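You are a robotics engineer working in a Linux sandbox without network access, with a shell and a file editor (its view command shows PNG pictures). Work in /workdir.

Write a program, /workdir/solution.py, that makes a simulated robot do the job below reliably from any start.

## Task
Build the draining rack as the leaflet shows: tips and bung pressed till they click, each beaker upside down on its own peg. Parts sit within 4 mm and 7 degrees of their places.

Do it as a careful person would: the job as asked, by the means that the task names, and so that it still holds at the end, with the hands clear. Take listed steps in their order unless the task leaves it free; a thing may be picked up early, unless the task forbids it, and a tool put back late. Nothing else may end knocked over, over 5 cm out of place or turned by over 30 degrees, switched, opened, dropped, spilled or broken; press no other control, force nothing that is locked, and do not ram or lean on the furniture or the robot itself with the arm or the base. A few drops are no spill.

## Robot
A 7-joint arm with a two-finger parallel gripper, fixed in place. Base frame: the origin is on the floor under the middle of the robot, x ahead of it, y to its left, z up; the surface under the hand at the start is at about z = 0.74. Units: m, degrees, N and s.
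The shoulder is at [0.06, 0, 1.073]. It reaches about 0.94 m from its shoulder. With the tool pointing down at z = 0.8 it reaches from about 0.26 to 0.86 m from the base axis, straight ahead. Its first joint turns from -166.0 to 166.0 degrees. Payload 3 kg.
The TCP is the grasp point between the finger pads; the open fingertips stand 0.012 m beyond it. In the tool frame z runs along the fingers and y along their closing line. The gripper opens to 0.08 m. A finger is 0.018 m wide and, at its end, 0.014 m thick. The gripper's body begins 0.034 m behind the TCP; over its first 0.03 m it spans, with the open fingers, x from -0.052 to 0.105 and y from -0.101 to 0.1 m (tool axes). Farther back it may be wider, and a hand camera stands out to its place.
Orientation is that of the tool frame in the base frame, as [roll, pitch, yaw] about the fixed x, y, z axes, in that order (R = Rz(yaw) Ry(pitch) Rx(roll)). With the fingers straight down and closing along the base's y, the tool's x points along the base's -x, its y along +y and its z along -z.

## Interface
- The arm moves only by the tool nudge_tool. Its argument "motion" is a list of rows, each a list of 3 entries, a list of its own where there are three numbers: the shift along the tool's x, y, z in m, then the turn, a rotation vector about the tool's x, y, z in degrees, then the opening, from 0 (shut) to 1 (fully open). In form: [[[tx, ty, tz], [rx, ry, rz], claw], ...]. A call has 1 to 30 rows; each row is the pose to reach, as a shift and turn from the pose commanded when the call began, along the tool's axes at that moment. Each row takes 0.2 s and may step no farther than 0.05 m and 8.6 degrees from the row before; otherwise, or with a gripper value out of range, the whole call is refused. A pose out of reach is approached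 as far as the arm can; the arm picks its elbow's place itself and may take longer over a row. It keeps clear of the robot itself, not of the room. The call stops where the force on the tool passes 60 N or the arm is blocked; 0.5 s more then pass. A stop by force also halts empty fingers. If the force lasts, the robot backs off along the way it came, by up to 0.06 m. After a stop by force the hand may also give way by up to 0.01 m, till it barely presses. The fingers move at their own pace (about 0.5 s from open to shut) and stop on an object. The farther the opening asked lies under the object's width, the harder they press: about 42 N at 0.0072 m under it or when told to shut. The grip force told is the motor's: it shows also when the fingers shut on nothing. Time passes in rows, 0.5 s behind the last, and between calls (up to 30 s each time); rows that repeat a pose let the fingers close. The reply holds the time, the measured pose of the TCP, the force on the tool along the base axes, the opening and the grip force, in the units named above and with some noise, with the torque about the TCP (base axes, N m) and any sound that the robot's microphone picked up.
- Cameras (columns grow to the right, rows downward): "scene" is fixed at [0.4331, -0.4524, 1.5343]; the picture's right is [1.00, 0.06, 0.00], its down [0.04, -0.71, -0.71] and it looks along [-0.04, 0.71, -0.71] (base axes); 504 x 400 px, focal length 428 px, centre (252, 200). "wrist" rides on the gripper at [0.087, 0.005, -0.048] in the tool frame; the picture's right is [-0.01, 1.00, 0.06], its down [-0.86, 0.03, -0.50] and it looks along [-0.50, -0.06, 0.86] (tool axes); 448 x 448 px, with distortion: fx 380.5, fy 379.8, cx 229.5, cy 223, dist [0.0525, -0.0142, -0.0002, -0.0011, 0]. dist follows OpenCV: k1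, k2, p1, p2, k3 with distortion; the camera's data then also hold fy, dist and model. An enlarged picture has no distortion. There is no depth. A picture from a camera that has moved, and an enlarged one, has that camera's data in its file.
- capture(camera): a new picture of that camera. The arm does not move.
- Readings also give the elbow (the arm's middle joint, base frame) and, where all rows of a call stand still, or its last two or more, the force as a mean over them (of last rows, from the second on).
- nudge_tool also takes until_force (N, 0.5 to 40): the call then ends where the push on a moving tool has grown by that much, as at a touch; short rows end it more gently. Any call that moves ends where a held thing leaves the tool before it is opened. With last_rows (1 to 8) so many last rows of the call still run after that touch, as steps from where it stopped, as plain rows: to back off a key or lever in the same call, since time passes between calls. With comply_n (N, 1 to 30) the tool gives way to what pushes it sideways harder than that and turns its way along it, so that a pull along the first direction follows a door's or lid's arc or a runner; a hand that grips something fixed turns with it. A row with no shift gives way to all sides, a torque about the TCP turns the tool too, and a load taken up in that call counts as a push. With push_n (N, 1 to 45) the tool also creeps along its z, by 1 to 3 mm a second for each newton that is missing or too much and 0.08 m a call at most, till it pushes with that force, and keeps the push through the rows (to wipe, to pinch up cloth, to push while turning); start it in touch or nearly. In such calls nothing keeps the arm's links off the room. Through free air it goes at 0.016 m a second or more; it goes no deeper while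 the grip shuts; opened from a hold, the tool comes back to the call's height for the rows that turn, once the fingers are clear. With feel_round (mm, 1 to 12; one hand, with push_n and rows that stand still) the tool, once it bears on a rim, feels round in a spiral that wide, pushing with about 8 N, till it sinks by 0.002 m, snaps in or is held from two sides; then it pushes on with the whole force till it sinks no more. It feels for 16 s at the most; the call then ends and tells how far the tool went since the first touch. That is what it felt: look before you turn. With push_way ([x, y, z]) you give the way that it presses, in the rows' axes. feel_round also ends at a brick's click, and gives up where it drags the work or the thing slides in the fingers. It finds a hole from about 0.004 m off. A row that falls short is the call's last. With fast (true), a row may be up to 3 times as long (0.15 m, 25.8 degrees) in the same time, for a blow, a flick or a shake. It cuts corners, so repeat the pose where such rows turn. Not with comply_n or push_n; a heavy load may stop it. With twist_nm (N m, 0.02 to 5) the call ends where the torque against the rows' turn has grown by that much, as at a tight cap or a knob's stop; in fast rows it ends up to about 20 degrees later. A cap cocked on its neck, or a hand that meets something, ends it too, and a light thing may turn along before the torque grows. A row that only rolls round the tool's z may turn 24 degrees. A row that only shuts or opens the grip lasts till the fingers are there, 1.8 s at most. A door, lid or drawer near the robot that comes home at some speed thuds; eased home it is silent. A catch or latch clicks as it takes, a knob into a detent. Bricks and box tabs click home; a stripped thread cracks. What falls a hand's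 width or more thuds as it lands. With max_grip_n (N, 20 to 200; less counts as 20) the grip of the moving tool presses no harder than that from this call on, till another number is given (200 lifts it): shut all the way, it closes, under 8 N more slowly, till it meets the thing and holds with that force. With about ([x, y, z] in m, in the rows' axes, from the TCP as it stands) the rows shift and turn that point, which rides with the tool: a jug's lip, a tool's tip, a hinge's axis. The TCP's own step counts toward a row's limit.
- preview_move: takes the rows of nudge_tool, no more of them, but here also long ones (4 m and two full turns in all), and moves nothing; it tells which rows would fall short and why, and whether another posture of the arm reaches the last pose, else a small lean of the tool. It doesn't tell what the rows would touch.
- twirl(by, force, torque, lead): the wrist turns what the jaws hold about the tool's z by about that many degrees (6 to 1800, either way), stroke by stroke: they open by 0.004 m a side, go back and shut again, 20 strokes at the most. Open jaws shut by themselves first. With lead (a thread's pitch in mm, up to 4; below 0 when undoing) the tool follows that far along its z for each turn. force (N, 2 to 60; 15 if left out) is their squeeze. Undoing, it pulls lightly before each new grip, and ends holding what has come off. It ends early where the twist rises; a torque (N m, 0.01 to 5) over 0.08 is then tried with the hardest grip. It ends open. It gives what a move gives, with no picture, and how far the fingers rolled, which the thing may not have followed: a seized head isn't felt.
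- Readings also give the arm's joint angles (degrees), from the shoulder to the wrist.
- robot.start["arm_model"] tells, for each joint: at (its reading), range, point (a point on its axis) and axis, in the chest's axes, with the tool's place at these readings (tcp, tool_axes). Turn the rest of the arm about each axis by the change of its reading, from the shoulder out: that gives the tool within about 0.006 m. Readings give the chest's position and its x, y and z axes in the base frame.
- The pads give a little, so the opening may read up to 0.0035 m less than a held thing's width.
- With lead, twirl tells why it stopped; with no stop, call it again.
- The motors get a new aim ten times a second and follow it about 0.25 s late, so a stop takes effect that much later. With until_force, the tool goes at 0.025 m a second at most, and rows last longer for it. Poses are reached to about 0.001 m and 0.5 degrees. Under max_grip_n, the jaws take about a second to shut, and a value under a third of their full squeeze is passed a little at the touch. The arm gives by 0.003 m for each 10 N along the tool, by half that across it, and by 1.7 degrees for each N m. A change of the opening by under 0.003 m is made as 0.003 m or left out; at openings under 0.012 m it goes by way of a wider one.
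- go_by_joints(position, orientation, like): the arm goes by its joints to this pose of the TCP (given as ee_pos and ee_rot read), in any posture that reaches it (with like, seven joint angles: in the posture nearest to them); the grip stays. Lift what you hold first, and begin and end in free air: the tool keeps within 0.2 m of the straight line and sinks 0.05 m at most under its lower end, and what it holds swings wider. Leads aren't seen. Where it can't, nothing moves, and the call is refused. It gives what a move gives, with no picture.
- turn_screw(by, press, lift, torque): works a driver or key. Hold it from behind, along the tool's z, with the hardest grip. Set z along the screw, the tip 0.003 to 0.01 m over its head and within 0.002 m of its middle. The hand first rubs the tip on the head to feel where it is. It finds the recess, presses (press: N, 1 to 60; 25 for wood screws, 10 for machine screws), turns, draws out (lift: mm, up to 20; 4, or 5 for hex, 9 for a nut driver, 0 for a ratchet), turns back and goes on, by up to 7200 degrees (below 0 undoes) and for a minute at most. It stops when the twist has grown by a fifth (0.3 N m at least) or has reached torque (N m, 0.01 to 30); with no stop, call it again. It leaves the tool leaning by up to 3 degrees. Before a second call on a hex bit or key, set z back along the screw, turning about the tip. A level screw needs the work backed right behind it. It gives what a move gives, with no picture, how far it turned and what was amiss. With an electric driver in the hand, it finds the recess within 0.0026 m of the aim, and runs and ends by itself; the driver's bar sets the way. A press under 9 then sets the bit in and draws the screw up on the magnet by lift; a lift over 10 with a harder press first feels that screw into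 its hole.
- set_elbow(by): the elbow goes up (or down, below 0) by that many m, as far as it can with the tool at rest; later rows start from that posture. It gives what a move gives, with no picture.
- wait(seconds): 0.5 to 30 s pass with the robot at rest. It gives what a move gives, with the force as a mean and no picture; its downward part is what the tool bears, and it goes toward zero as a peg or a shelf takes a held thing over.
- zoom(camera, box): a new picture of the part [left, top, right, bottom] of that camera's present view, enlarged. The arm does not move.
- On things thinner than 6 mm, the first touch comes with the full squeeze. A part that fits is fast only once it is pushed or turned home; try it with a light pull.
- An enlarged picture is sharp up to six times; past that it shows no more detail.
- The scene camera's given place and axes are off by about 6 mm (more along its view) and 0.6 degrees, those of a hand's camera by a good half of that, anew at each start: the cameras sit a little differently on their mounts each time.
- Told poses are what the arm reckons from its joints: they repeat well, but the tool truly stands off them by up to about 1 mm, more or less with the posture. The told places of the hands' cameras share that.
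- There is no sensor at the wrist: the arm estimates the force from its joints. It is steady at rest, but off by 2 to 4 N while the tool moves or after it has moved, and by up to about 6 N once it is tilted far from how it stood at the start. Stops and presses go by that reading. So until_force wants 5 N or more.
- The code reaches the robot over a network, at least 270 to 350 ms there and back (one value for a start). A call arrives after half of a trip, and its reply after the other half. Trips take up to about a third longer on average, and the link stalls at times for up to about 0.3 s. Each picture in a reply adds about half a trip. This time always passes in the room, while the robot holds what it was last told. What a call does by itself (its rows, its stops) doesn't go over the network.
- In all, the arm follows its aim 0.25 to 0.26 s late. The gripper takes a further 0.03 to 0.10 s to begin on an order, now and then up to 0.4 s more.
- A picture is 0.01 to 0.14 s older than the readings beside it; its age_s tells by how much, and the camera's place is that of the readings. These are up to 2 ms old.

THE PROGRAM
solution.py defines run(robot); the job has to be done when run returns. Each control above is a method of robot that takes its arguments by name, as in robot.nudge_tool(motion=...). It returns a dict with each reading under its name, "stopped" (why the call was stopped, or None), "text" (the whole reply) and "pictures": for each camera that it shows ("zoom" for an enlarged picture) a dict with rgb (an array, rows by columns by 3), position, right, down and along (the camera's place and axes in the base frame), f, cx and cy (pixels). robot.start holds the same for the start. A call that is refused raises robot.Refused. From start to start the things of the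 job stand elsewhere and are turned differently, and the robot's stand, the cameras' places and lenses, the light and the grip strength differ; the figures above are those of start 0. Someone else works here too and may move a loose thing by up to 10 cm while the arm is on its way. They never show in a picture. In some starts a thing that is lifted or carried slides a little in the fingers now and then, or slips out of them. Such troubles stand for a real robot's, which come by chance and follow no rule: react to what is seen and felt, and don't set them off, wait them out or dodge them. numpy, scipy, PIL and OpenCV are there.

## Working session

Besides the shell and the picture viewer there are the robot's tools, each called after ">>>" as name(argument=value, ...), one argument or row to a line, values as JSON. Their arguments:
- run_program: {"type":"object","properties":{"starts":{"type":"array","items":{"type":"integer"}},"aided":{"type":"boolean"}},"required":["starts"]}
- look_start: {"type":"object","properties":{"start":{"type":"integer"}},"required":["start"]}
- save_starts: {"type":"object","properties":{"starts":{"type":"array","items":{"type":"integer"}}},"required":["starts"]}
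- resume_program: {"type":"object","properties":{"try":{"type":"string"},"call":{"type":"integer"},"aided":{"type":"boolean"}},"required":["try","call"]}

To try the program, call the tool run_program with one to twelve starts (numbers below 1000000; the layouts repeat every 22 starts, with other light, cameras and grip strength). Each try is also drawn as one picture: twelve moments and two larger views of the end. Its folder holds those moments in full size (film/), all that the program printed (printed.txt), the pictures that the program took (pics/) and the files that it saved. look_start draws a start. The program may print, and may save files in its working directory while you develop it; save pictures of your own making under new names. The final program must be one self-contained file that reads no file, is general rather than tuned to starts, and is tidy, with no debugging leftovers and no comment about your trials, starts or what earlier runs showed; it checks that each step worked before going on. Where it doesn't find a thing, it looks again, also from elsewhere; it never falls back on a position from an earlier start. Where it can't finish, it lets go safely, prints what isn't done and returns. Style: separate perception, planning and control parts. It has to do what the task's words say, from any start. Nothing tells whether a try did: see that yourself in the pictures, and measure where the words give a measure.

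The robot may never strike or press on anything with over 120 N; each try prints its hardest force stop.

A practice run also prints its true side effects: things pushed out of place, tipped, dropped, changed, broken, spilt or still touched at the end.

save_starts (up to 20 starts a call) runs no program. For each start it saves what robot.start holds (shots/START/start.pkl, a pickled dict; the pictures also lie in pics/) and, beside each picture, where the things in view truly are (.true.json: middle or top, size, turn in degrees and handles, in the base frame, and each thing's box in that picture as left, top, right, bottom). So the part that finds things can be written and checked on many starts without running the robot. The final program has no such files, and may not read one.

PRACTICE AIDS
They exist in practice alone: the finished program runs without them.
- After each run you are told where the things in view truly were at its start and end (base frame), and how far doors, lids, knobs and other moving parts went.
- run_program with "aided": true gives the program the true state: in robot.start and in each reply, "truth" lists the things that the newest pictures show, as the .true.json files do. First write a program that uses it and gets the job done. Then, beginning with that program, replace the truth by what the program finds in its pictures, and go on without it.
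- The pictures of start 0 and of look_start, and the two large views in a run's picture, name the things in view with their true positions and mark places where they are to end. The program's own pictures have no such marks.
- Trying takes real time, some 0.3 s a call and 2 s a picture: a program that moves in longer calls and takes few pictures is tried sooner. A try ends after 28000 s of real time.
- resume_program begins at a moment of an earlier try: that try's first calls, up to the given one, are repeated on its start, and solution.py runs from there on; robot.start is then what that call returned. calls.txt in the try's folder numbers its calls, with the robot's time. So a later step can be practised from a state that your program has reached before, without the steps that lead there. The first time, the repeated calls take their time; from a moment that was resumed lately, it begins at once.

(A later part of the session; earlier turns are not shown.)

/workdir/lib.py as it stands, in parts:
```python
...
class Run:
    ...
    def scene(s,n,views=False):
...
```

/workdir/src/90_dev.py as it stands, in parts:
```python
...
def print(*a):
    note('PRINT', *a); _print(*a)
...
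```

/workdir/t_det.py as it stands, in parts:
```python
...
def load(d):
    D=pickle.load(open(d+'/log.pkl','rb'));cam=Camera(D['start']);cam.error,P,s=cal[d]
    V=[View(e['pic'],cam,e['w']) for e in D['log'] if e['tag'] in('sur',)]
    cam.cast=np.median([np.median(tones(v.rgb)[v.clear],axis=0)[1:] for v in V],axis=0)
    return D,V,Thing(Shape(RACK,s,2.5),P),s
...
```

```bash
cd /workdir && cat src/50_planning.py; cat lg.sh show.py lib.py sub.py
```

```text
# ======================================================================================
# Planning
# ======================================================================================

FULL_OPENING = 80 * MM
PLAY = 9 * MM
WRIST_RADIUS = 0.11
PAD_PLACES = [(0, 0, 0), (0, 6, 0.5), (4, 7, 1.5), (-4, 7, 1.5), (6.3, 9.3, 4), (-6.3, 9.3, 4)]  # tool x, z and cost


def tool_rotation(yaw, pitch=0.0):
    """Fingers down and the camera looking along the yaw; a pitch swings the fingers toward the camera."""
    return turn(Z * yaw) @ np.diag([-1.0, 1.0, -1.0]) @ turn(Y * pitch)


def box_points(low, high, spacing):
    axes = [np.linspace(a, b, int(np.ceil((b - a) / spacing)) + 1) for a, b in zip(low, high)]
    points = np.stack(np.meshgrid(*axes), axis=-1).reshape(-1, 3)
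    return points[np.any((points == low) | (points == high), axis=1)] * MM


FINGER = np.vstack([box_points((-9, 0, -12), (9, 14, 12), 2), box_points((-11, 5, -34), (11, 27, -10), 3)])
HAND = np.vstack([box_points((-22, -102, -58), (22, 102, -34), 5), box_points((-33, -104, -105), (33, 104, -58), 7),
                  box_points((-53, -18, -85), (-22, 18, -38), 5), box_points((22, -26, -90), (116, 32, -33), 5),
                  box_points((-50, -50, -250), (50, 50, -105), 14)])
FINGER_CORNERS, HAND_CORNERS = (points[ConvexHull(points).vertices] for points in (FINGER, HAND))


def finger_points(opening, finger=FINGER):
    finger = finger + Y * opening / 2
    return np.vstack([finger, finger * (1, -1, 1)])


def body_points(opening, held=None):
    """Points on the hand, on the fingers and on what they hold, in the tool frame."""
    load = [held.corners, apply(held.pose, held.shape.skin)] if held else []
    return np.vstack([HAND, finger_points(opening), *load])


class Kinematics:
    def __init__(self, start):
        model = start["arm_model"]
        chest = frame(start["chest position"], np.array(start["chest axes"]).T)
        self.rest, self.limits = np.array(model["at"]), np.array(model["range"])
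        self.points = apply(chest, model["point"])
        self.axes = unit(np.array(model["axis"]) @ chest[:3, :3].T)
        self.tool = chest @ frame(model["tcp"], Rotation.from_matrix(np.array(model["tool_axes"]).T).as_matrix())
        self.shoulder = self.points[0]

    def forward(self, joints):
        """The tool's pose, and a point and the direction of each joint's axis."""
        pose, lines = np.eye(4), []
        for point, axis, angle in zip(self.points, self.axes, joints - self.rest):
            lines.append((apply(pose, point), pose[:3, :3] @ axis))
            rotation = turn(axis * angle)
            pose = pose @ frame(point - rotation @ point, rotation)
        return pose @ self.tool, np.array(lines)

    def path(self, start, end):
        """The tool's poses while all joints turn evenly from one posture to another."""
        steps = int(np.abs(np.subtract(end, start)).max() / 2) + 2
        return [self.forward(joints)[0] for joints in np.linspace(start, end, steps)]

    def solve(self, pose, reserve=6.0):
        """Joint angles for the pose with the elbow up and well inside all limits, or None."""
        bearing = heading(pose[:3, 3] - self.shoulder)
        joints = np.array([bearing, 20, 0, 100, 0, 60, wrapped(bearing + 135 - heading(pose[:3, 1])) - 45])
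        for _ in range(20):
            tool, lines = self.forward(joints)
            error = np.r_[(pose - tool)[:3, 3], 0.2 * cv2.Rodrigues(pose[:3, :3] @ tool[:3, :3].T)[0].ravel()]
            if np.linalg.norm(error) < 1e-4:
                joints[6] = wrapped(joints[6] + 45) - 45
                inside = np.all((joints > self.limits[:, 0] + 5 + reserve) & (joints < self.limits[:, 1] - 5 - reserve))
                return joints if inside and joints[3] > 30 + reserve and joints[5] > 5 + reserve else None
            slopes = np.c_[np.cross(lines[:, 1], tool[:3, 3] - lines[:, 0]), 0.2 * lines[:, 1]].T
            slopes[:, 2] = 0
            step = np.degrees(slopes.T @ np.linalg.solve(slopes @ slopes.T + 1e-5 * np.eye(6), error))
            joints = joints + step * min(1, 25 / np.abs(step).max())
        return None


class Relief:
    """Height maps of the things round a place, grown by each of some margins (mm)."""

    def __init__(self, things, floor, centre, reach=0.25, step=1, margins=(1, 2, 3, 5, 8, 12, 17)):
        self.corner, self.step, self.margins = centre[:2] - reach, step * MM, margins
        self.size = int(2 * reach / self.step)
        heights = np.full((self.size, self.size), floor, np.float32)
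        for thing in things:
            if gap(thing.middle, centre) < 1.5 * reach + thing.shape.radius:
                points = apply(thing.pose, thing.shape.cloud)
                np.maximum.at(heights, self.cells(points), np.float32(points[:, 2]))
        heights[[0, -1]] = heights[:, [0, -1]] = floor
        discs = [np.uint8(np.linalg.norm(grid(np.zeros(3), m // step, 1), axis=2) < m // step + 0.5) for m in margins]
        self.layers = [cv2.dilate(heights, disc) + margin * MM for disc, margin in zip(discs, margins)]

    def cells(self, points):
        return tuple(np.clip((points[:, :2] - self.corner) / self.step, 0, self.size - 1).astype(int).T)

    def room(self, points):
        """The widest margin by which the points clear everything, also on their way straight up."""
        cells = self.cells(points)
        return max((m for m, layer in zip(self.margins, self.layers) if np.all(points[:, 2] > layer[cells])), default=0)


def spins(kind, pose):
    """The poses in which a part looks as it does in this one."""
    first = heading(pose[2]) if kind.round and abs(pose[2, 2]) < 0.9 else 0
    return np.array([pose @ frame(rotation=turn(Z * (first + spin))) for spin in range(0, 360, 10 if kind.round else 180)])


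def grips(part):
    """Yields tool poses in the part's frame, each with the width between the pads and a cost."""
    kind = part.kind
    if part.fallen:
        ways = itertools.product(range(-180, 180, 4), kind.pinches, PAD_PLACES)
    else:
        ways = itertools.product((0, 10, -10, 20, -20, 30, -30, 40, 47), kind.holds, [(0, 0, 0)])
    for pitch, hold, (pad_x, pad_z, pad_cost) in ways:
        for flip in (0, 180) if any(hold.at[:2]) else (0,):
            grip = frame(np.array(hold.at) * kind.mm, tool_rotation(hold.yaw + flip, pitch))
            cost = hold.cost + (pad_cost if part.fallen else abs(pitch) / 20)
            yield grip @ frame((-pad_x * MM, 0, -pad_z * MM)), hold.width * kind.mm, cost


@dataclass
class Seat:
    """A goal at which a part has to get one pose."""
    pose: np.ndarray

    @property
    def place(self):
        return self.pose[:3, 3]

    def poses(self, kind, grip):
        yield 0, spins(kind, self.pose)


@dataclass
class Spot:
    """A goal on the table, where a part may head any way, tilted about the closing line; the first tilt is best."""
    place: np.ndarray
    tilts: list

    def poses(self, kind, grip):
        headings = np.array([frame(self.place, turn(Z * yaw)) for yaw in range(0, 360, 15)])
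        for tilt in self.tilts:
            for sign in (1, -1) if tilt else (1,):
                yield abs(tilt - self.tilts[0]) / 8, headings @ kind.shape.resting(turn(sign * tilt * grip[:3, 1]))


@dataclass
class Transfer:
    """How to move a part to a goal: the tool's pose in the part's frame, and the part's pose at the end."""
    part: Thing
    goal: object
    grip: np.ndarray
    width: float
    end: np.ndarray
    cost: float


class Planner:
    def __init__(self, kinematics, camera, scene):
        self.kinematics, self.camera, self.scene = kinematics, camera, scene

    def overview(self, margin, without=()):
        return Relief(self.scene.things(without), self.scene.level + 15 * MM, self.scene.rack.middle, 0.8, 5, (margin,))

    def is_free(self, pose, held=None):
        """Whether the hand can get to this pose and has plenty of room there."""
        body = body_points(FULL_OPENING, held)
        return self.kinematics.solve(pose) is not None and self.overview(55).room(apply(pose, body)) > 0

    def route(self, start, goal, body, margin):
        """Poses from above the start to above the goal along which the body's points keep the margin."""
        relief, shoulder = self.overview(margin), self.kinematics.shoulder

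        def moved(pose, height, reach):
            outward = (pose[:3, 3] - shoulder) * (1, 1, 0)
            return shifted(pose, Z * max(height - pose[2, 3], 0) - unit(outward) * max(gap(outward, 0 * Z) - reach, 0))

        def clear(poses):
            return all(relief.room(apply(pose, body)) for pose in poses)

        lowest = min(start[2, 3], goal[2, 3])
        options = itertools.product(np.arange(0, 0.46, 0.015), (1.0, 0.7, 0.6, 0.5))
        for rise, reach in sorted(options, key=lambda option: option[0] - 0.2 * option[1]):
            corners = [moved(pose, lowest + rise, r) for pose, r in ((start, 1), (start, reach), (goal, reach), (goal, 1))]
            if not clear(corners):
                continue
            corners = corners[:1] + [b for a, b in zip(corners, corners[1:]) if not np.allclose(a, b)]
            joints = [self.kinematics.solve(pose, 0.0) for pose in corners]
            if any(angles is None for angles in joints):
                continue
            legs = list(map(self.kinematics.path, joints, joints[1:]))
            if all(map(clear, legs)):
                return legs
        return None

    def viewpoint(self, thing, unlike, distances=(0.26, 0.33, 0.42)):
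        """A free pose that shows as much as possible of the thing, from another side than the given pose does."""
        relief, others = self.overview(30), self.scene.things([thing])
        body = body_points(FULL_OPENING)
        old_way = thing.middle - (unlike @ self.camera.in_tool)[:3, 3]
        options = []
        for yaw, tilt, distance in itertools.product(range(0, 360, 20), (10, 25, 38), distances):
            pose = looking_at(self.camera, thing.middle, yaw, tilt, distance)
            if relief.room(apply(pose, body)):
                eye = (pose @ self.camera.in_tool)[:3, 3]
                points = apply(thing.pose, thing.shape.outline(apply(inverse(thing.pose), eye), 30)[0])
                spread = min(angle_between(old_way, thing.middle - eye), 45) / 45
                turning = difference(pose, unlike)[1] / 360
                options.append((1.5 * hidden_by(others, eye, points).mean() - spread + turning + 2 * distance, pose))
        options.sort(key=lambda option: option[0])
        return next((pose for _, pose in options if self.kinematics.solve(pose) is not None), None)

    def crowding(self, tool, opening, relief, floor):
        """A cost for how little room the hand has in this pose."""
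        scene, fingers = self.scene, apply(tool, finger_points(opening))
        finger_room = relief.room(fingers)
        if finger_room < 1:
            return np.inf
        hand = apply(tool, HAND)
        hand_room = min(relief.room(hand), (hand[:, 2].min() - min(floor, scene.level + 4 * MM)) / MM)
        low = hand[hand[:, 2] < scene.level + 22 * MM]
        if len(low) and len(scene.bumps):
            hand_room = min(hand_room, cKDTree(low).query(scene.bumps, distance_upper_bound=0.02)[0].min() / MM - 2)
        if hand_room < 3:
            return np.inf
        cost = 6 * max(1 - finger_room / 8, 0) ** 2 + 8 * max(1 - hand_room / 17, 0) ** 2
        low = fingers[fingers[:, 2] < scene.level + 12 * MM, :2]
        bumps = scene.bumps[gaps(scene.bumps, tool[:3, 3]) < 0.08, :2]
        if len(low) and len(bumps):
            cost += np.sqrt(np.exp(-(cKDTree(low).query(bumps)[0] / (3 * MM)) ** 2).sum())
        return cost

    def reaches(self, tool, rise):
        """Whether the arm gets to the pose and up from it, with its wrist well clear of everything."""
        joints = self.kinematics.solve(tool)
        if joints is None or self.kinematics.solve(shifted(tool, Z * rise)) is None:
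            return False
        wrist = self.kinematics.forward(joints)[1][5, 0]
        points = np.vstack([apply(thing.pose, thing.shape.skin) for thing in self.scene.things()])
        return min(wrist[2] - self.scene.level, np.linalg.norm(points - wrist, axis=1).min()) > WRIST_RADIUS

    def strains(self, tools, width, floor, like=None):
        """Costs for how far tool poses slant and are turned; infinite where the hand would meet the floor."""
        if like is None:
            like = tool_rotation(heading(tools[0, :3, 3] - self.kinematics.shoulder) + 45)
        slants, turns = (np.degrees(np.arccos(np.clip(cosines, -1, 1))) for cosines in
                         (-tools[:, 2, 2], ((tools[:, :3, :3] * like[:3, :3]).sum(axis=(1, 2)) - 1) / 2))
        fingers, hand = ((tools[:, 2, :3] @ corners.T).min(axis=1) + tools[:, 2, 3]
                         for corners in (finger_points(width + PLAY, FINGER_CORNERS), HAND_CORNERS))
        possible = (slants < 78) & (np.abs(tools[:, 2, 1]) < 0.35) & (fingers > floor + 1.5 * MM) \
            & (hand > self.scene.level + 3 * MM)
        return np.where(possible, (slants / 30) ** 2 + turns / 300, np.inf)

    def easiest(self, poses, grip, width, relief, floor, rise, like=None, limit=np.inf):
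        """Of a part's poses the one in which the grip is easiest, after its cost."""
        tools = poses @ grip
        options = [(cost + self.crowding(tools[k], width + PLAY, relief, floor), k)
                   for k, cost in enumerate(self.strains(tools, width, floor, like)) if cost < limit]
        return next(((cost, poses[k]) for cost, k in sorted(options) if cost < limit and self.reaches(tools[k], rise)),
                    (np.inf, None))

    def transfer(self, part, goal, like=None, without=(), limit=np.inf):
        """The easiest way to take the part where it is and to bring it to the goal, or None."""
        others = self.scene.things([part, *without])
        here, there = Relief(others + [part] * part.fallen, 0, part.middle), Relief(others, 0, goal.place)
        starts, floor = spins(part.kind, part.pose), part.corners[:, 2].min()
        options, best = [], None
        for grip, width, cost in grips(part):
            least = cost + self.strains(starts @ grip, width, floor, like).min()
            for extra, ends in goal.poses(part.kind, grip) if least < limit else ():
                strain = self.strains(ends @ grip, width, goal.place[2]).min()
                options.append((least + extra + strain, cost + extra, grip, width, ends))
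        for least, cost, grip, width, ends in sorted(options, key=lambda option: option[0]):
            if least >= limit:
                break
            taking, start = self.easiest(starts, grip, width, here, floor, 0.13, like, limit - cost)
            if start is None:
                continue
            setting, end = self.easiest(ends, grip, width, there, goal.place[2], 0.1, None, limit - cost - taking)
            if end is not None:
                limit, spin = cost + taking + setting, inverse(part.pose) @ start
                best = Transfer(part, goal, spin @ grip, width, end @ inverse(spin), limit)
        return best

    def reorient(self, held, pose, width):
        """The equivalent of the pose that suits the way in which a part now sits in the hand, or None."""
        there = Relief(self.scene.things(), 0, pose[:3, 3])
        return self.easiest(spins(held.kind, pose), inverse(held.pose), width, there, self.scene.level, 0.1)[1]

    def fingertips_on(self, part):
        """The pose in which the shut fingers stand on top of a part."""
        relief = Relief(self.scene.things([part]), 0, part.top)
        poses = [frame(part.top + Z * 12 * MM, tool_rotation(yaw)) for yaw in range(0, 360, 15)]
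        return min(poses, key=lambda pose: (self.kinematics.solve(pose) is None,
                                            self.crowding(pose, 0, relief, self.scene.level)))

    def free_spots(self, part, count):
        """Flat spots where the part is in nobody's way, each after its cost."""
        scene = self.scene
        spots, room = scene.table, scene.elbow_room(scene.table, [part] * part.fallen)
        cost = gaps(spots, part.middle) + 10 * np.maximum(gaps(spots, scene.shoulder) - 0.74, 0)
        cost[room < (part.shape.radius if part.fallen else part.shape.high[0]) + 12 * MM] = np.inf
        for other in scene.things([part, scene.rack, scene.leaflet]):
            wanted = 0.15 if part.fallen or other.shape.high[2] < part.shape.high[2] - 0.025 else 0.11
            cost += 20 * np.maximum(wanted - gaps(spots, other.middle), 0)
        if part.fallen:
            cost += 15 * np.maximum(0.13 - room, 0)
        for _ in range(count):
            if np.isfinite(cost).any():
                yield cost.min(), spots[cost.argmin()] + Z * 2 * MM
                cost[gaps(spots, spots[cost.argmin()]) < (0.1 if part.fallen else 0.03)] = np.inf

    def parking(self, part, tilts=(0,)):
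        """A transfer of the part to a free spot, where it is let go at one of the tilts; or None."""
        best, limit = None, np.inf
        for cost, spot in self.free_spots(part, 3 if part.fallen else 6):
            plan = self.transfer(part, Spot(spot, tilts), limit=limit - 5 * cost)
            if plan:
                best, limit = plan, plan.cost + 5 * cost
        return best

    def way_back(self, held, plan):
        """Where a held part can be put down: where it was taken, or else just as it hangs on a free spot."""
        pose = self.reorient(held, plan.part.pose, plan.width)
        for _, spot in self.free_spots(plan.part, 3):
            if pose is None:
                poses = np.array([shifted(held.shape.resting(tool_rotation(yaw) @ held.pose[:3, :3]), spot)
                                  for yaw in range(0, 360, 15)])
                there = Relief(self.scene.things(), 0, spot)
                pose = self.easiest(poses, inverse(held.pose), plan.width, there, self.scene.level, 0.1)[1]
        return plan.part.pose if pose is None else pose

    def righting(self, part):
        """A transfer that stands a fallen part up, or turns it from its head onto its side; or None."""
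        if part.tilt > 150:
            return self.parking(part, (90, 102, 114) if part.kind.round else (90,))
        return self.parking(part, np.linspace(0, part.kind.rights, 4))

    def clearing(self, part, goal, cost):
        """A transfer that takes away what is most in the way of this part, if that helps much; or None."""
        near = sorted((other for other in self.scene.loose if other is not part and other.kind.stands),
                      key=lambda other: gap(other.middle, part.middle))
        near = [other for other in near[:5] if gap(other.middle, part.middle) < 0.14]
        for count in (1,) if cost < np.inf else (1, 2, 3):
            blocker, limit = None, min(cost - 4, 6) if cost < np.inf else np.inf
            for group in itertools.combinations(near, count):
                if plan := self.transfer(part, goal, without=group, limit=limit):
                    blocker, limit = group[0], plan.cost
            if blocker:
                return self.parking(blocker)
        return None

    def detour(self, part, goal, cost):
        """What has to be moved before a part goes to its goal, which costs this much as things stand; or None."""
        if not part.fallen:
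            return self.clearing(part, goal, cost) if cost > 7 else None
        plan = self.righting(part) if part.kind.stands else None
        if plan or cost < np.inf:
            return plan
        as_it_lies = [min(map(max, part.kind.falls), key=lambda tilt: abs(tilt - part.tilt))]
        spots = [Spot(spot, as_it_lies) for _, spot in self.free_spots(part, 1) if gap(spot, part.middle) > 0.03]
        return spots and (self.transfer(part, spots[0]) or self.clearing(part, spots[0], np.inf))


def looking_at(camera, target, yaw, tilt, distance):
    """The tool pose in which the camera sees the target along the yaw, tilted up from straight down."""
    position, way = camera.in_tool[:3, 3], camera.in_tool[:3, 2]
    rotation = tool_rotation(yaw, heading((way[2], -way[0])) - tilt)
    return frame(target - rotation @ (position + distance * way), rotation)
#!/bin/bash
# lg.sh DIR FROM TO
awk -v a=$2 -v b=$3 '$1>=a && $1<=b' runs/$1/dev.txt | sed -E 's/joints allow a turn about the tool.s z of: \[[^]]*\]//; s/the force on the tool changed by as much as was asked; the commanded pose now lies on the row.s line, as far along as the tool got/TOUCH/; s/mean force:/mf/; s/the tool went since the first touch/went/; s/stops so far[^N]*N//; s/ +/ /g; s/\[ /[/g'
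from lib import *
r=Run(sys.argv[1]); ns=[int(a) for a in sys.argv[3:]]
ns=[min(r.shots,key=lambda m:abs(m-n)) for n in ns]
save('/tmp/s.png',[label(r.view(n).rgb,n) for n in ns],int(sys.argv[2]))
import glob,pickle,time,sys,json,os
os.environ.setdefault('OPENBLAS_NUM_THREADS','1')
for _f in sorted(glob.glob('/workdir/src/[1-8]*.py')): exec(compile(open(_f).read(),_f,'exec'))
from mont import mont
def note(*a): print('   ',*a)
np.set_printoptions(precision=2,suppress=True,linewidth=170)
def draw(view,things,k=2,others=()):
    im=cv2.resize(view.rgb,None,fx=k,fy=k,interpolation=cv2.INTER_CUBIC)
    for t in things:
        _,px,_,_=outline(t.shape,view,inverse(view.pose)@t.pose,[o for o in others if o is not t])
        for u,v in (px+.5)*k-.5: cv2.circle(im,(int(round(u)),int(round(v))),1 if k>1.5 else 0,(255,0,0),-1)
    return im
from PIL import Image
class Run:
    def __init__(s,d):
        s.d=d if os.path.isdir(d) else '/workdir/runs/'+d
        D=pickle.load(open(s.d+'/dev.pkl','rb')); s.calls=D['calls']; s.states=D['states']; s.start=D['start']; s.D=D
        s.camera=Camera(s.start)
        if s.states:
            st=s.states[0]; s.camera.error=st['error']; s.camera.cast=st['cast']; s.camera.told=st['told']
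        files=sorted((f for f in glob.glob(s.d+'/pics/*.png') if not os.path.basename(f).startswith('000')),key=lambda f:int(os.path.basename(f).split('_')[0]))
        s.shots=[i+1 for i,c in enumerate(s.calls) if c[0] in('capture','zoom')]
        if len(files)!=len(s.shots): print('pics',len(files),'shots',len(s.shots))
        s.files=dict(zip(s.shots,files)); s.kin=Kinematics(s.start)
    def reading(s,n):
        while n>0 and 'ee_pos' not in s.calls[n-1][2]: n-=1
        return s.calls[n-1][2] if n else s.start
    def view(s,n):
        j=json.load(open(s.files[n][:-3]+'json')); j['rgb']=np.array(Image.open(s.files[n]).convert('RGB'))
        if 'f' not in j: j['f']=j['fx']
        v=View(j,s.camera,s.reading(n)['grip_width']); v.n=n; return v
    def scene(s,n,views=False):
        st=([t for t in s.states if t['n']<=n] or s.states[:1])[-1]
        sc=Scene(Thing(Shape(RACK,st['scale'],2.5),st['rack']),st['scale'],s.kin.shoulder)
        sc.leaflet=Thing(Shape(LEAFLET,spacing=3),st['leaflet']); sc.table=st.get('table'); sc.hues=st['hues']
        mk=lambda l:[Thing(sc.kinds[k].shape,p,sc.kinds[k],hue=h) for k,p,h in l]
        sc.first_parts=mk(st.get('first',s.states[0]['loose'])); sc.bumps=st.get('bumps'); sc.leans=st.get('leans',sc.leans)
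        if views: sc.first_views=[s.view(m) for m in st['first_views']]
        sc.loose=[Thing(sc.kinds[k].shape,p,sc.kinds[k],hue=h) for k,p,h in st['loose']]
        sc.fitted={k:Thing(sc.kinds[k[0]].shape,p,sc.kinds[k[0]],hue=h) for k,(p,h) in st['fitted'].items()}
        return sc
def save(path,ims,cols):
    h=max(i.shape[0] for i in ims); w=max(i.shape[1] for i in ims); rows=-(-len(ims)//cols)
    M=np.zeros((rows*h,cols*w,3),np.uint8)
    for k,i in enumerate(ims): M[k//cols*h:k//cols*h+i.shape[0],k%cols*w:k%cols*w+i.shape[1]]=i
    Image.fromarray(M).save(path)
def label(im,t):
    im=np.ascontiguousarray(im); cv2.putText(im,str(t),(4,16),0,0.55,(255,255,0),2); return im
def sub(p,a,b):
    p='/workdir/src/'+p if not p.startswith('/') else p
    import glob; p=glob.glob(p+'*')[0]
    s=open(p).read(); assert s.count(a)==1,(p,s.count(a),a); open(p,'w').write(s.replace(a,b))
def between(p,a,z,b):
    import glob; p=glob.glob('/workdir/src/'+p+'*')[0]
    s=open(p).read(); assert s.count(a)==1,(p,s.count(a),a); i=s.index(a); j=s.index(z,i+1) if z else len(s); open(p,'w').write(s[:i]+b+s[j:])
```

```bash
cd /workdir && ls runs | tail -30; for s in 30; do grep -n "PRINT\|TAKE" runs/014_start$s/dev.txt | cut -c1-170 | head -60; done
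```

```text
008_start0
008_start10
009_start0
009_start9
010_start9
011_start9
012_start1
012_start2
012_start3
012_start4
012_start5
012_start6
013_start1
013_start2
013_start3
013_start5
013_start7
013_start8
014_start23
014_start24
014_start25
014_start26
014_start27
014_start28
014_start29
014_start30
014_start32
014_start33
014_start34
014_start35
70: 50 TAKE dish [482.1 -22.2 745.4] Seat tilt 0>0 cost 8.3 pitch 10 w 2 real 453
93: 70 TAKE bung [374.2 490.5 746.9] Seat tilt 1>0 cost 2.6 pitch 0 w 20 real 497
119: 92 TAKE grate [ 491.3 -125.1  751.2] Seat tilt 1>0 cost 3.5 pitch 0 w 24 real 530
141:111 TAKE hoop [605.1  35.5 777.2] Seat tilt 9>0 cost 0.6 pitch 0 w 11 real 559
168:134 PRINT Setback at the hoop: the beaker is no longer where it was
182:146 TAKE hoop [597.8 -11.7 777.4] Seat tilt 9>0 cost 2.9 pitch 0 w 11 real 617
213:172 TAKE hoop [591.  -57.8 777.2] Seat tilt 8>0 cost 2.8 pitch 0 w 11 real 657
241:196 TAKE pot [428.8 666.2 770.8] Seat tilt 1>0 cost 0.0 pitch 0 w 52 real 693
263:215 TAKE insert [ 614.4 -163.3  786.3] Seat tilt 11>0 cost 1.0 pitch 0 w 15 real 721
285:234 TAKE peg [682.1  10.6 782.5] Seat tilt 0>0 cost 0.0 pitch 0 w 12 real 751
313:258 TAKE peg [687.8 -26.4 781.7] Seat tilt 0>0 cost 0.0 pitch 0 w 12 real 798
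342:283 TAKE peg [ 665.  -101.   781.7] Seat tilt 0>0 cost 0.1 pitch 0 w 12 real 846
369:306 TAKE peg [ 656.7 -157.   781.5] Seat tilt 0>0 cost 0.0 pitch 0 w 12 real 885
398:331 TAKE tip [331.1 522.6 742.2] Seat tilt 1>1 cost 3.1 pitch 0 w 19 real 930
427:355 TAKE tip [324.6 661.9 742.4] Seat tilt 5>1 cost 4.2 pitch 0 w 19 real 978
436:364 PRINT Setback at the tip: the arm was stopped: stopped in row 6: the force on the tool changed by as much as was asked; the commanded pose now lies on the row's l
438:365 TAKE tip [322.  609.9 742.2] Seat tilt 4>1 cost 5.4 pitch 0 w 19 real 997
457:384 PRINT Setback at the tip: the rack's base can't be made out
461:387 PRINT Setback at the tip: the arm was stopped: stopped in row 15: the held thing left the tool; the commanded pose is now the measured one
535:467 PRINT Setback at the tip: a tip is nowhere to be seen
557:498 PRINT Setback at the tip: a tip is nowhere to be seen
579:529 PRINT Setback at the tip: a tip is nowhere to be seen
601:560 PRINT Setback at the tip: a tip is nowhere to be seen
602:560 PRINT Stopping: the tip can't be fitted
605:562 PRINT Not done: tip 2 of 4, tip 3 of 4, tip 4 of 4, beaker 1 of 4, beaker 2 of 4, beaker 3 of 4, beaker 4 of 4
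```

```bash
cd /workdir && ./lg.sh 014_start30 331 392 | cut -c1-220
```

```text
331 rack [-0.1 0. -0. ] [-0. -0. 0.] q 0.70 s 1.05
331 update peg True 2 [-0.4 -0.2 0. ] [-0.2 0.5 0.7] q 0.62 z 15.9 tilt 0.6
331 SEATED peg 3 True q 0.62 [0.2 -0.4 0.2] tilt 0.6
331 TAKE tip [331.1 522.6 742.2] Seat tilt 1>1 cost 3.1 pitch 0 w 19 real 930
332 > go_by 0 t646 [334.9 447.2 899.2] F [1. -0.6 1.2] w22.1 g0 j3 1
334 > nudge 13 t650 [331.2 521.9 793.8] F [0.6 -0.2 1. ] w27.9 g0 j3 -8
335 update tip True 2 [-0. 0.3 -0.9] [-1.5 -0.3 -0.1] q 0.80 z 4.1 tilt 1.0
336 > nudge 4 t653 [331.4 522.6 767.9] F [0.5 -0.1 1.1] w27.9 g0 j3 -8
337 > nudge 6 {'until_force': 8} t655 [331. 522.6 749. ] F [-1.4 -0.4 0.7] w27.9 g0 j3 -8
338 update tip True 3 [0. -0. 0.] [-0.2 -0.1 -0.6] q 0.75 z 4.0 tilt 1.3
339 > nudge 2 {'max_grip_n': 200} t657 [331. 522.6 749.3] F [-1.4 -0.2 0.8] w17.7 g40 j3 -8
340 > nudge 5 t659 [331.6 522.8 778.9] F [0.2 -0.6 -0.4] w17.7 g40 j3 -9
341 hand tip w 17.7 | [-0. 0.1 -0. ] [0. 0. -0.] q 0.89 | [0. 0.1 -0.1] [0. 0.1 -0. ] q 0.88 | [1.6 0. -0.9] [-0. 3.7 -0. ] q 0.89
342 > nudge 16 t664 [597.3 374.7 870.2] F [-0.2 0.1 1. ] w17.7 g40 j3 -2
343 hand tip w 17.7 | [-0.1 -0. -0.1] [-0. 0.1 -0. ] q 0.87 | [0. -0. -0.1] [-0. 0.2 0. ] q 0.88 | [0.6 -0. -0.3] [-0.1 1.5 0. ] q 0.93
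343 rack [0.2 -0.3 -0.3] [-0. 0. -0.] q 0.80 s 0.22
343 peg [-0.4 0.9 0. ] [-0.4 0.8 0. ] q 0.64
344 > nudge 2 t666 [597.1 374.7 863.7] F [0.5 -0.1 1. ] w17.7 g40 j3 -2
345 > nudge 7 {'until_force': 7} t668 [597.9 375.2 853. ] F [-0.5 0.3 3.5] w17.7 g40 j3 -2 stopped in row 6: TOUCH
345 touch [0.8 0.4 6.4] [-0.2 0. 0.1]
346 > nudge 3 t669 [598. 374.9 850.7] F [-1.2 0.6 10.2] w17.7 g40 j3 -2
347 > nudge 3 t670 [597.9 375.9 846. ] F [-0.4 -1.1 12.9] w17.7 g40 j3 -2 heard: snap
348 > nudge 3 t672 [598.2 375.6 846. ] F [-2.1 -0.7 20.7] w17.7 g40 j3 -2
349 > nudge 3 t673 [598.3 375.7 846. ] F [-2. -1. 25.4] w17.7 g40 j3 -2
350 > nudge 3 t675 [597.6 375. 846.2] F [0.3 0.9 3.2] w17.7 g41 j3 -2
350 pressed [0.5 0.2 -0.4] [-0.1 -0.1 0.1] True
351 > nudge 2 t676 [597.5 375.1 844.9] F [0.6 1. 1. ] w27.5 g0 j3 -2
352 > nudge 6 t678 [597.3 374.6 893.6] F [-0.3 0.1 0.5] w27.5 g0 j3 -2
354 > nudge 12 t682 [672.3 364.8 994.8] F [-0.2 0. -0.8] w27.5 g0 j3 12
355 rack [-0.3 -0.2 0.1] [-0. -0. -0.1] q 0.64 s 0.73
355 update tip True 2 [-0.3 -0.4 0. ] [-1. 0.4 -0.5] q 0.78 z 100.9 tilt 1.9
355 SEATED tip 0 True q 0.78 [0.1 -0.5 0.9] tilt 1.9
355 TAKE tip [324.6 661.9 742.4] Seat tilt 5>1 cost 4.2 pitch 0 w 19 real 978
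356 > nudge 2 t686 [671.9 364.9 1018.6] F [0.3 0.6 -0.7] w27.5 g0 j3 12
357 > go_by 0 t689 [352.9 592.5 1019.5] F [0.6 -0.3 0.7] w27.5 g0 j3 2
358 > nudge 5 t691 [353.4 592.1 899.3] F [-0.4 -0.7 1.7] w27.5 g0 j3 3
360 > nudge 11 t694 [324.3 660.8 794.5] F [-0.1 1.1 0.7] w27.5 g0 j3 -10
361 update tip True 2 [-0.3 -0.1 -0.8] [-3.1 1.6 0. ] q 0.79 z 4.4 tilt 1.1
362 > nudge 10 t698 [324.9 661.6 793.7] F [-0.7 0.4 0.1] w27.5 g0 j3 2
363 > nudge 4 t700 [324.4 661.6 768.2] F [0.4 0.4 0.3] w27.5 g0 j3 2
364 > nudge 6 {'until_force': 8} t702 [324.4 661.7 755.4] F [0.3 -1.3 1.9] w27.9 g0 j3 2 stopped in row 6: TOUCH
364 PRINT Setback at the tip: the arm was stopped: stopped in row 6: TOUCH
365 > nudge 6 t704 [324.3 661.5 795.3] F [0.2 -0.6 -0.4] w27.5 g0 j3 2
365 TAKE tip [322. 609.9 742.2] Seat tilt 4>1 cost 5.4 pitch 0 w 19 real 997
366 > nudge 11 t709 [396.3 599.9 898.6] F [-0.2 0.5 0.2] w27.5 g0 j3 17
368 > nudge 12 t713 [321.3 609.3 794. ] F [0. -0.2 1.3] w27.5 g0 j3 1
369 update tip True 2 [-0.4 -0.1 -0.5] [-3.1 4.1 -1.4] q 0.76 z 4.5 tilt 1.0
370 > nudge 2 t716 [321.7 610.1 793.4] F [-1.2 0.2 -0.1] w27.5 g0 j3 3
371 > nudge 4 t717 [322.3 609.9 768.3] F [-0.1 -0.4 1.4] w27.5 g0 j3 3
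372 > nudge 6 {'until_force': 8} t719 [322.1 609.6 749.1] F [-0.2 -0.2 1. ] w27.5 g0 j3 3
373 update tip True 3 [-0.1 0. -0.1] [0. 0.9 -0.7] q 0.77 z 4.3 tilt 1.6
374 > nudge 2 {'max_grip_n': 200} t726 [321.9 610.1 749.3] F [-0.8 -0.7 2.2] w20.7 g40 j3 3
375 > nudge 5 t728 [321.8 609.9 777.9] F [0. 0.2 -3.1] w20.7 g40 j3 2
376 hand tip w 20.7 | [0.6 -1.3 0.3] [0.1 0. 0. ] q 0.60 | [0. -1.3 0.9] [0.1 -0.1 0. ] q 0.70 | [0.1 -1.3 0.6] [0.2 -1.8 0. ] q 0.73
377 > nudge 15 t732 [597.2 300.5 871.5] F [0.1 2.1 -2. ] w21.4 g40 j3 -6
378 hand tip w 21.4 | [0.7 -0.4 0.3] [0.1 0. 0. ] q 0.76 | [0.2 -0.4 0.8] [0.1 -0.1 0. ] q 0.77 | [1.1 -0.5 0.2] [0.2 -0.2 0. ] q 0.81
378 rack [2.9 2.4 0. ] [-0. 0. 0.2] q 0.05 s 0.33
379 > nudge 18 t737 [484.2 308.5 1019.1] F [-0.3 -0.9 0.1] w20.1 g40 j3 -13 heard: thud
381 > nudge 12 t741 [492.9 204.2 1019. ] F [-0.4 -0.5 0.8] w20.1 g41 j3 -15
383 > nudge 12 t745 [595.1 186. 1019.3] F [-0.9 -1.1 0.8] w20.1 g40 j3 -21
384 rack [-0.1 0.5 0.4] [-0. 0. 0.2] q 0.03 s 2.12
384 rack [-0.1 0.5 0.4] [-0. 0. 0.2] q 0.03 s 2.12
384 PRINT Setback at the tip: the rack's base can't be made out
385 > nudge 6 t750 [594.7 185.7 1059.8] F [-0.3 0.4 -0.3] w20.1 g40 j3 -21
386 hand tip w 20.1 | [0.2 0.2 0.1] [-0. 0. 0.] q 0.19 | [-0.6 0.1 2.4] [0. 0. -0.] q 0.35 | [-7.3 0.6 5.4] [-0.2 -20.6 0. ] q 0.40
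387 > nudge 17 t754 [356.4 592.9 816. ] F [-0.6 -0.2 1.5] w0.0 g31 j3 -10 stopped in row 15: the held thing left the tool
387 PRINT Setback at the tip: the arm was stopped: stopped in row 15: the held thing left the tool; the commanded pose is now the measured one
388 > nudge 2 t756 [356.6 592.7 816.1] F [-0.3 0. 1.5] w27.9 g0 j3 -10 heard: thud, thud
389 > nudge 6 t758 [356.5 592.5 855.9] F [0.1 -0.2 0.6] w27.9 g0 j3 -10
389 SEARCH_NEAR [355.3 592.3 801.4]
390 > go_by 0 t760 [325.3 605. 970.7] F [-0.7 0.2 -0.3] w27.9 g0 j3 -0
392 > nudge 13 t764 [311. 552.6 965.4] F [-1.2 -0.3 0.5] w27.9 g0 j3 7
```

```bash
cd /workdir && python3 show.py 014_start30 3 359 361 367 369 373 376 && ls runs/014_start30 runs/014_start30/film
```

```text
runs/014_start30:
calls.txt
dev.pkl
dev.txt
film
film.png
pics
printed.txt
solution.py

runs/014_start30/film:
00_0s.png
01_25s.png
02_100s.png
03_164s.png
04_207s.png
05_257s.png
06_364s.png
07_452s.png
08_562s.png
09_694s.png
10_962s.png
11_1101s.png
```

View /tmp/s.png

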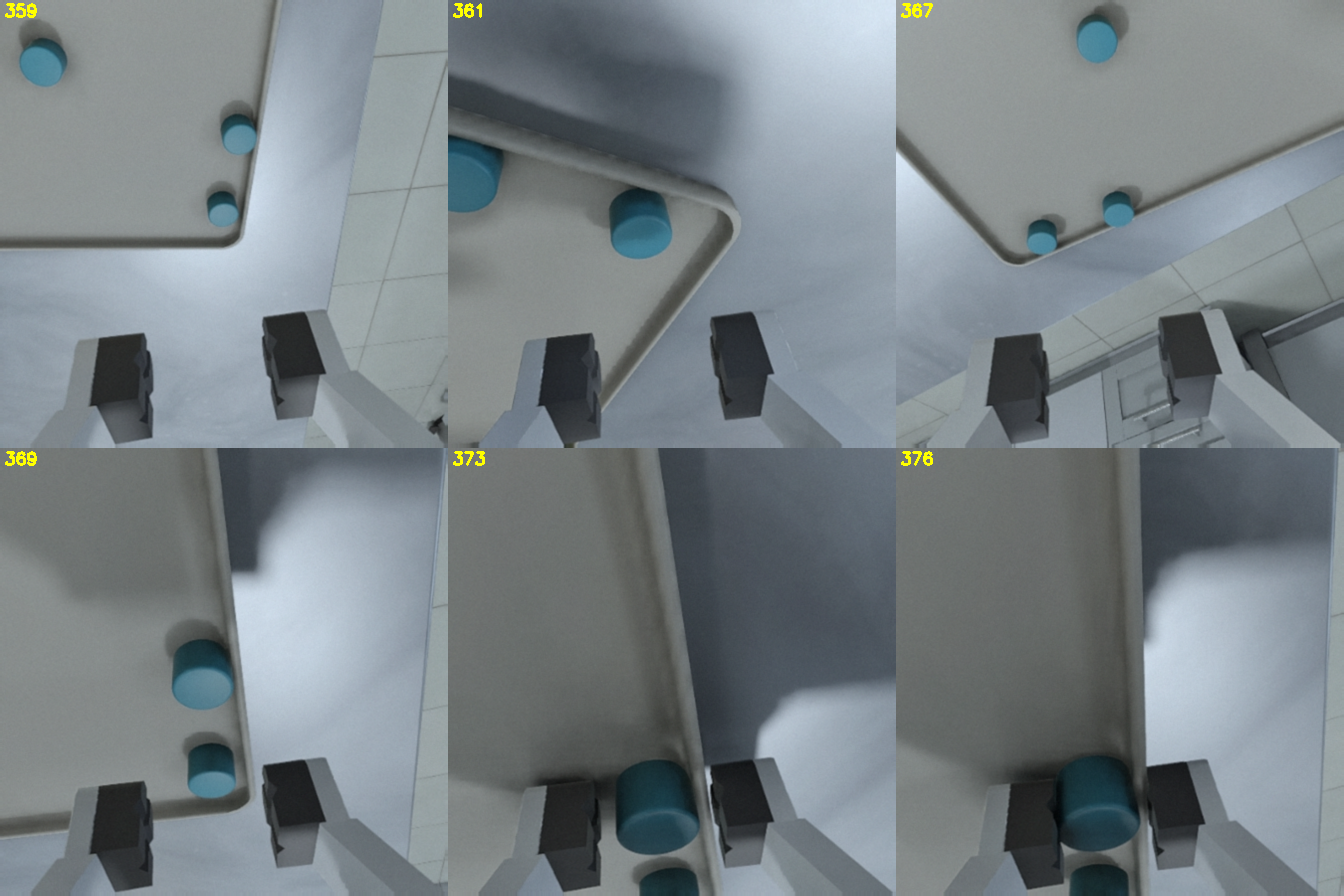

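```bash
cd /workdir && grep -n "PRINT\|TAKE tip" runs/014_start26/dev.txt | cut -c1-170 | head -20; python3 - <<'E'
import json,glob
for s in range(0,20):
    for f in sorted(glob.glob(f'shots/{s}/**/*scene.true.json',recursive=True)):
        j=json.load(open(f))
        L=j if isinstance(j,list) else j.get('things',j)
        print(s,[(t['name'],t.get('size'),t.get('turn',t.get('yaw'))) for t in L if 'tray' in t['name'] or 'base' in t['name']])
E
```

```text
405:340 TAKE tip [363.6 340.5 752.2] Seat tilt 1>1 cost 0.9 pitch 0 w 21 real 980
436:366 TAKE tip [373.7 397.2 752.3] Seat tilt 1>1 cost 1.1 pitch 0 w 21 real 1035
466:391 TAKE tip [508.1 354.6 756.6] Seat tilt 2>1 cost 3.6 pitch 0 w 21 real 1095
499:419 TAKE tip [460.5 308.6 756.1] Seat tilt 2>1 cost 17.9 pitch 47 w 21 real 1167
503:423 PRINT Setback at the tip: there is no room to grip the tip
505:424 PRINT Setback at the tip: there is no room to grip the tip
516:434 TAKE tip [460.7 309.  756.4] Seat tilt 3>1 cost 17.6 pitch 47 w 21 real 1192
520:438 PRINT Setback at the tip: there is no room to grip the tip
522:439 PRINT Setback at the tip: there is no room to grip the tip
532:448 TAKE tip [460.6 309.  756.5] Seat tilt 2>1 cost 17.5 pitch 47 w 21 real 1217
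536:452 PRINT Setback at the tip: there is no room to grip the tip
538:453 PRINT Setback at the tip: there is no room to grip the tip
548:462 TAKE tip [460.6 308.8 756.4] Seat tilt 3>1 cost 17.6 pitch 47 w 21 real 1243
552:466 PRINT Setback at the tip: there is no room to grip the tip
553:466 PRINT Stopping: the tip can't be fitted
556:468 PRINT Not done: tip 4 of 4, beaker 1 of 4, beaker 2 of 4, beaker 3 of 4, beaker 4 of 4
0 [('rack base', [0.319, 0.179, 0.032], -46.0)]
1 [('rack base', [0.308, 0.173, 0.031], -49.0)]
2 [('rack base', [0.319, 0.18, 0.032], -165.0)]
3 [('rack base', [0.3, 0.169, 0.03], -100.0)]
4 [('rack base', [0.33, 0.186, 0.033], -87.0)]
5 [('rack base', [0.319, 0.18, 0.032], -51.0)]
6 [('rack base', [0.307, 0.173, 0.031], -159.0)]
7 [('rack base', [0.306, 0.172, 0.031], -92.0)]
8 [('rack base', [0.302, 0.17, 0.03], -88.0)]
9 [('rack base', [0.33, 0.186, 0.033], -39.0)]
10 [('rack base', [0.33, 0.186, 0.033], -44.0)]
11 [('rack base', [0.3, 0.169, 0.03], 53.0)]
12 [('rack base', [0.312, 0.176, 0.031], -55.0)]
13 [('rack base', [0.33, 0.186, 0.033], -135.0)]
14 [('rack base', [0.33, 0.186, 0.033], -146.0)]
15 [('rack base', [0.33, 0.186, 0.033], -129.0)]
16 [('rack base', [0.326, 0.183, 0.033], -92.0)]
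17 [('rack base', [0.322, 0.181, 0.032], 124.0)]
18 [('rack base', [0.307, 0.173, 0.031], -68.0)]
19 [('rack base', [0.306, 0.172, 0.031], -95.0)]
```

```bash
cd /workdir && python3 show.py 014_start26 3 421 423 427 429 431 433; ./lg.sh 014_start26 419 424 | cut -c1-200; python3 - <<'E'
import json,glob
from collections import Counter
c=Counter()
for f in sorted(glob.glob(f'shots/*/**/*.true.json',recursive=True)):
    j=json.load(open(f)); L=j if isinstance(j,list) else j.get('things',j)
    for t in L: c[t['name']]+=1
print(c)
E
grep -rh -i "tray" runs/014_start30/printed.txt | head
```

```text
419 rack [0.1 -0.1 -0.2] [0. -0. 0.] q 0.67 s 1.26
419 update tip True 2 [-1.2 -1.2 6.1] [-1. -0.6 1. ] q 0.80 z 110.9 tilt 0.9
419 SEATED tip 2 True q 0.80 [0.1 -0.6 0.9] tilt 0.9
419 TAKE tip [460.5 308.6 756.1] Seat tilt 2>1 cost 17.9 pitch 47 w 21 real 1167
420 > nudge 9 t835 [392.8 329.5 912.6] F [0.7 -1.1 1. ] w29.8 g0 j3 15
422 > nudge 18 t840 [460.7 309.7 808.3] F [-0.1 0.5 -0.2] w29.8 g0 j3 15
423 update tip True 2 [0.1 1.7 0.7] [4.1 0.1 -0.3] q 0.79 z 3.6 tilt 2.3
423 PRINT Setback at the tip: there is no room to grip the tip
424 > nudge 6 t843 [460.3 309.1 848.5] F [0.2 0.4 -0.7] w29.8 g0 j3 16
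424 PRINT Setback at the tip: there is no room to grip the tip
Counter({'cup peg': 208, 'plate hoop': 156, 'rack base': 52, 'blue beaker': 52, 'yellow beaker': 52, 'red beaker': 52, 'green beaker': 52, 'chopstick pot': 52, 'pot insert': 52, 'sponge dish': 52, 'dish grate': 52})
```

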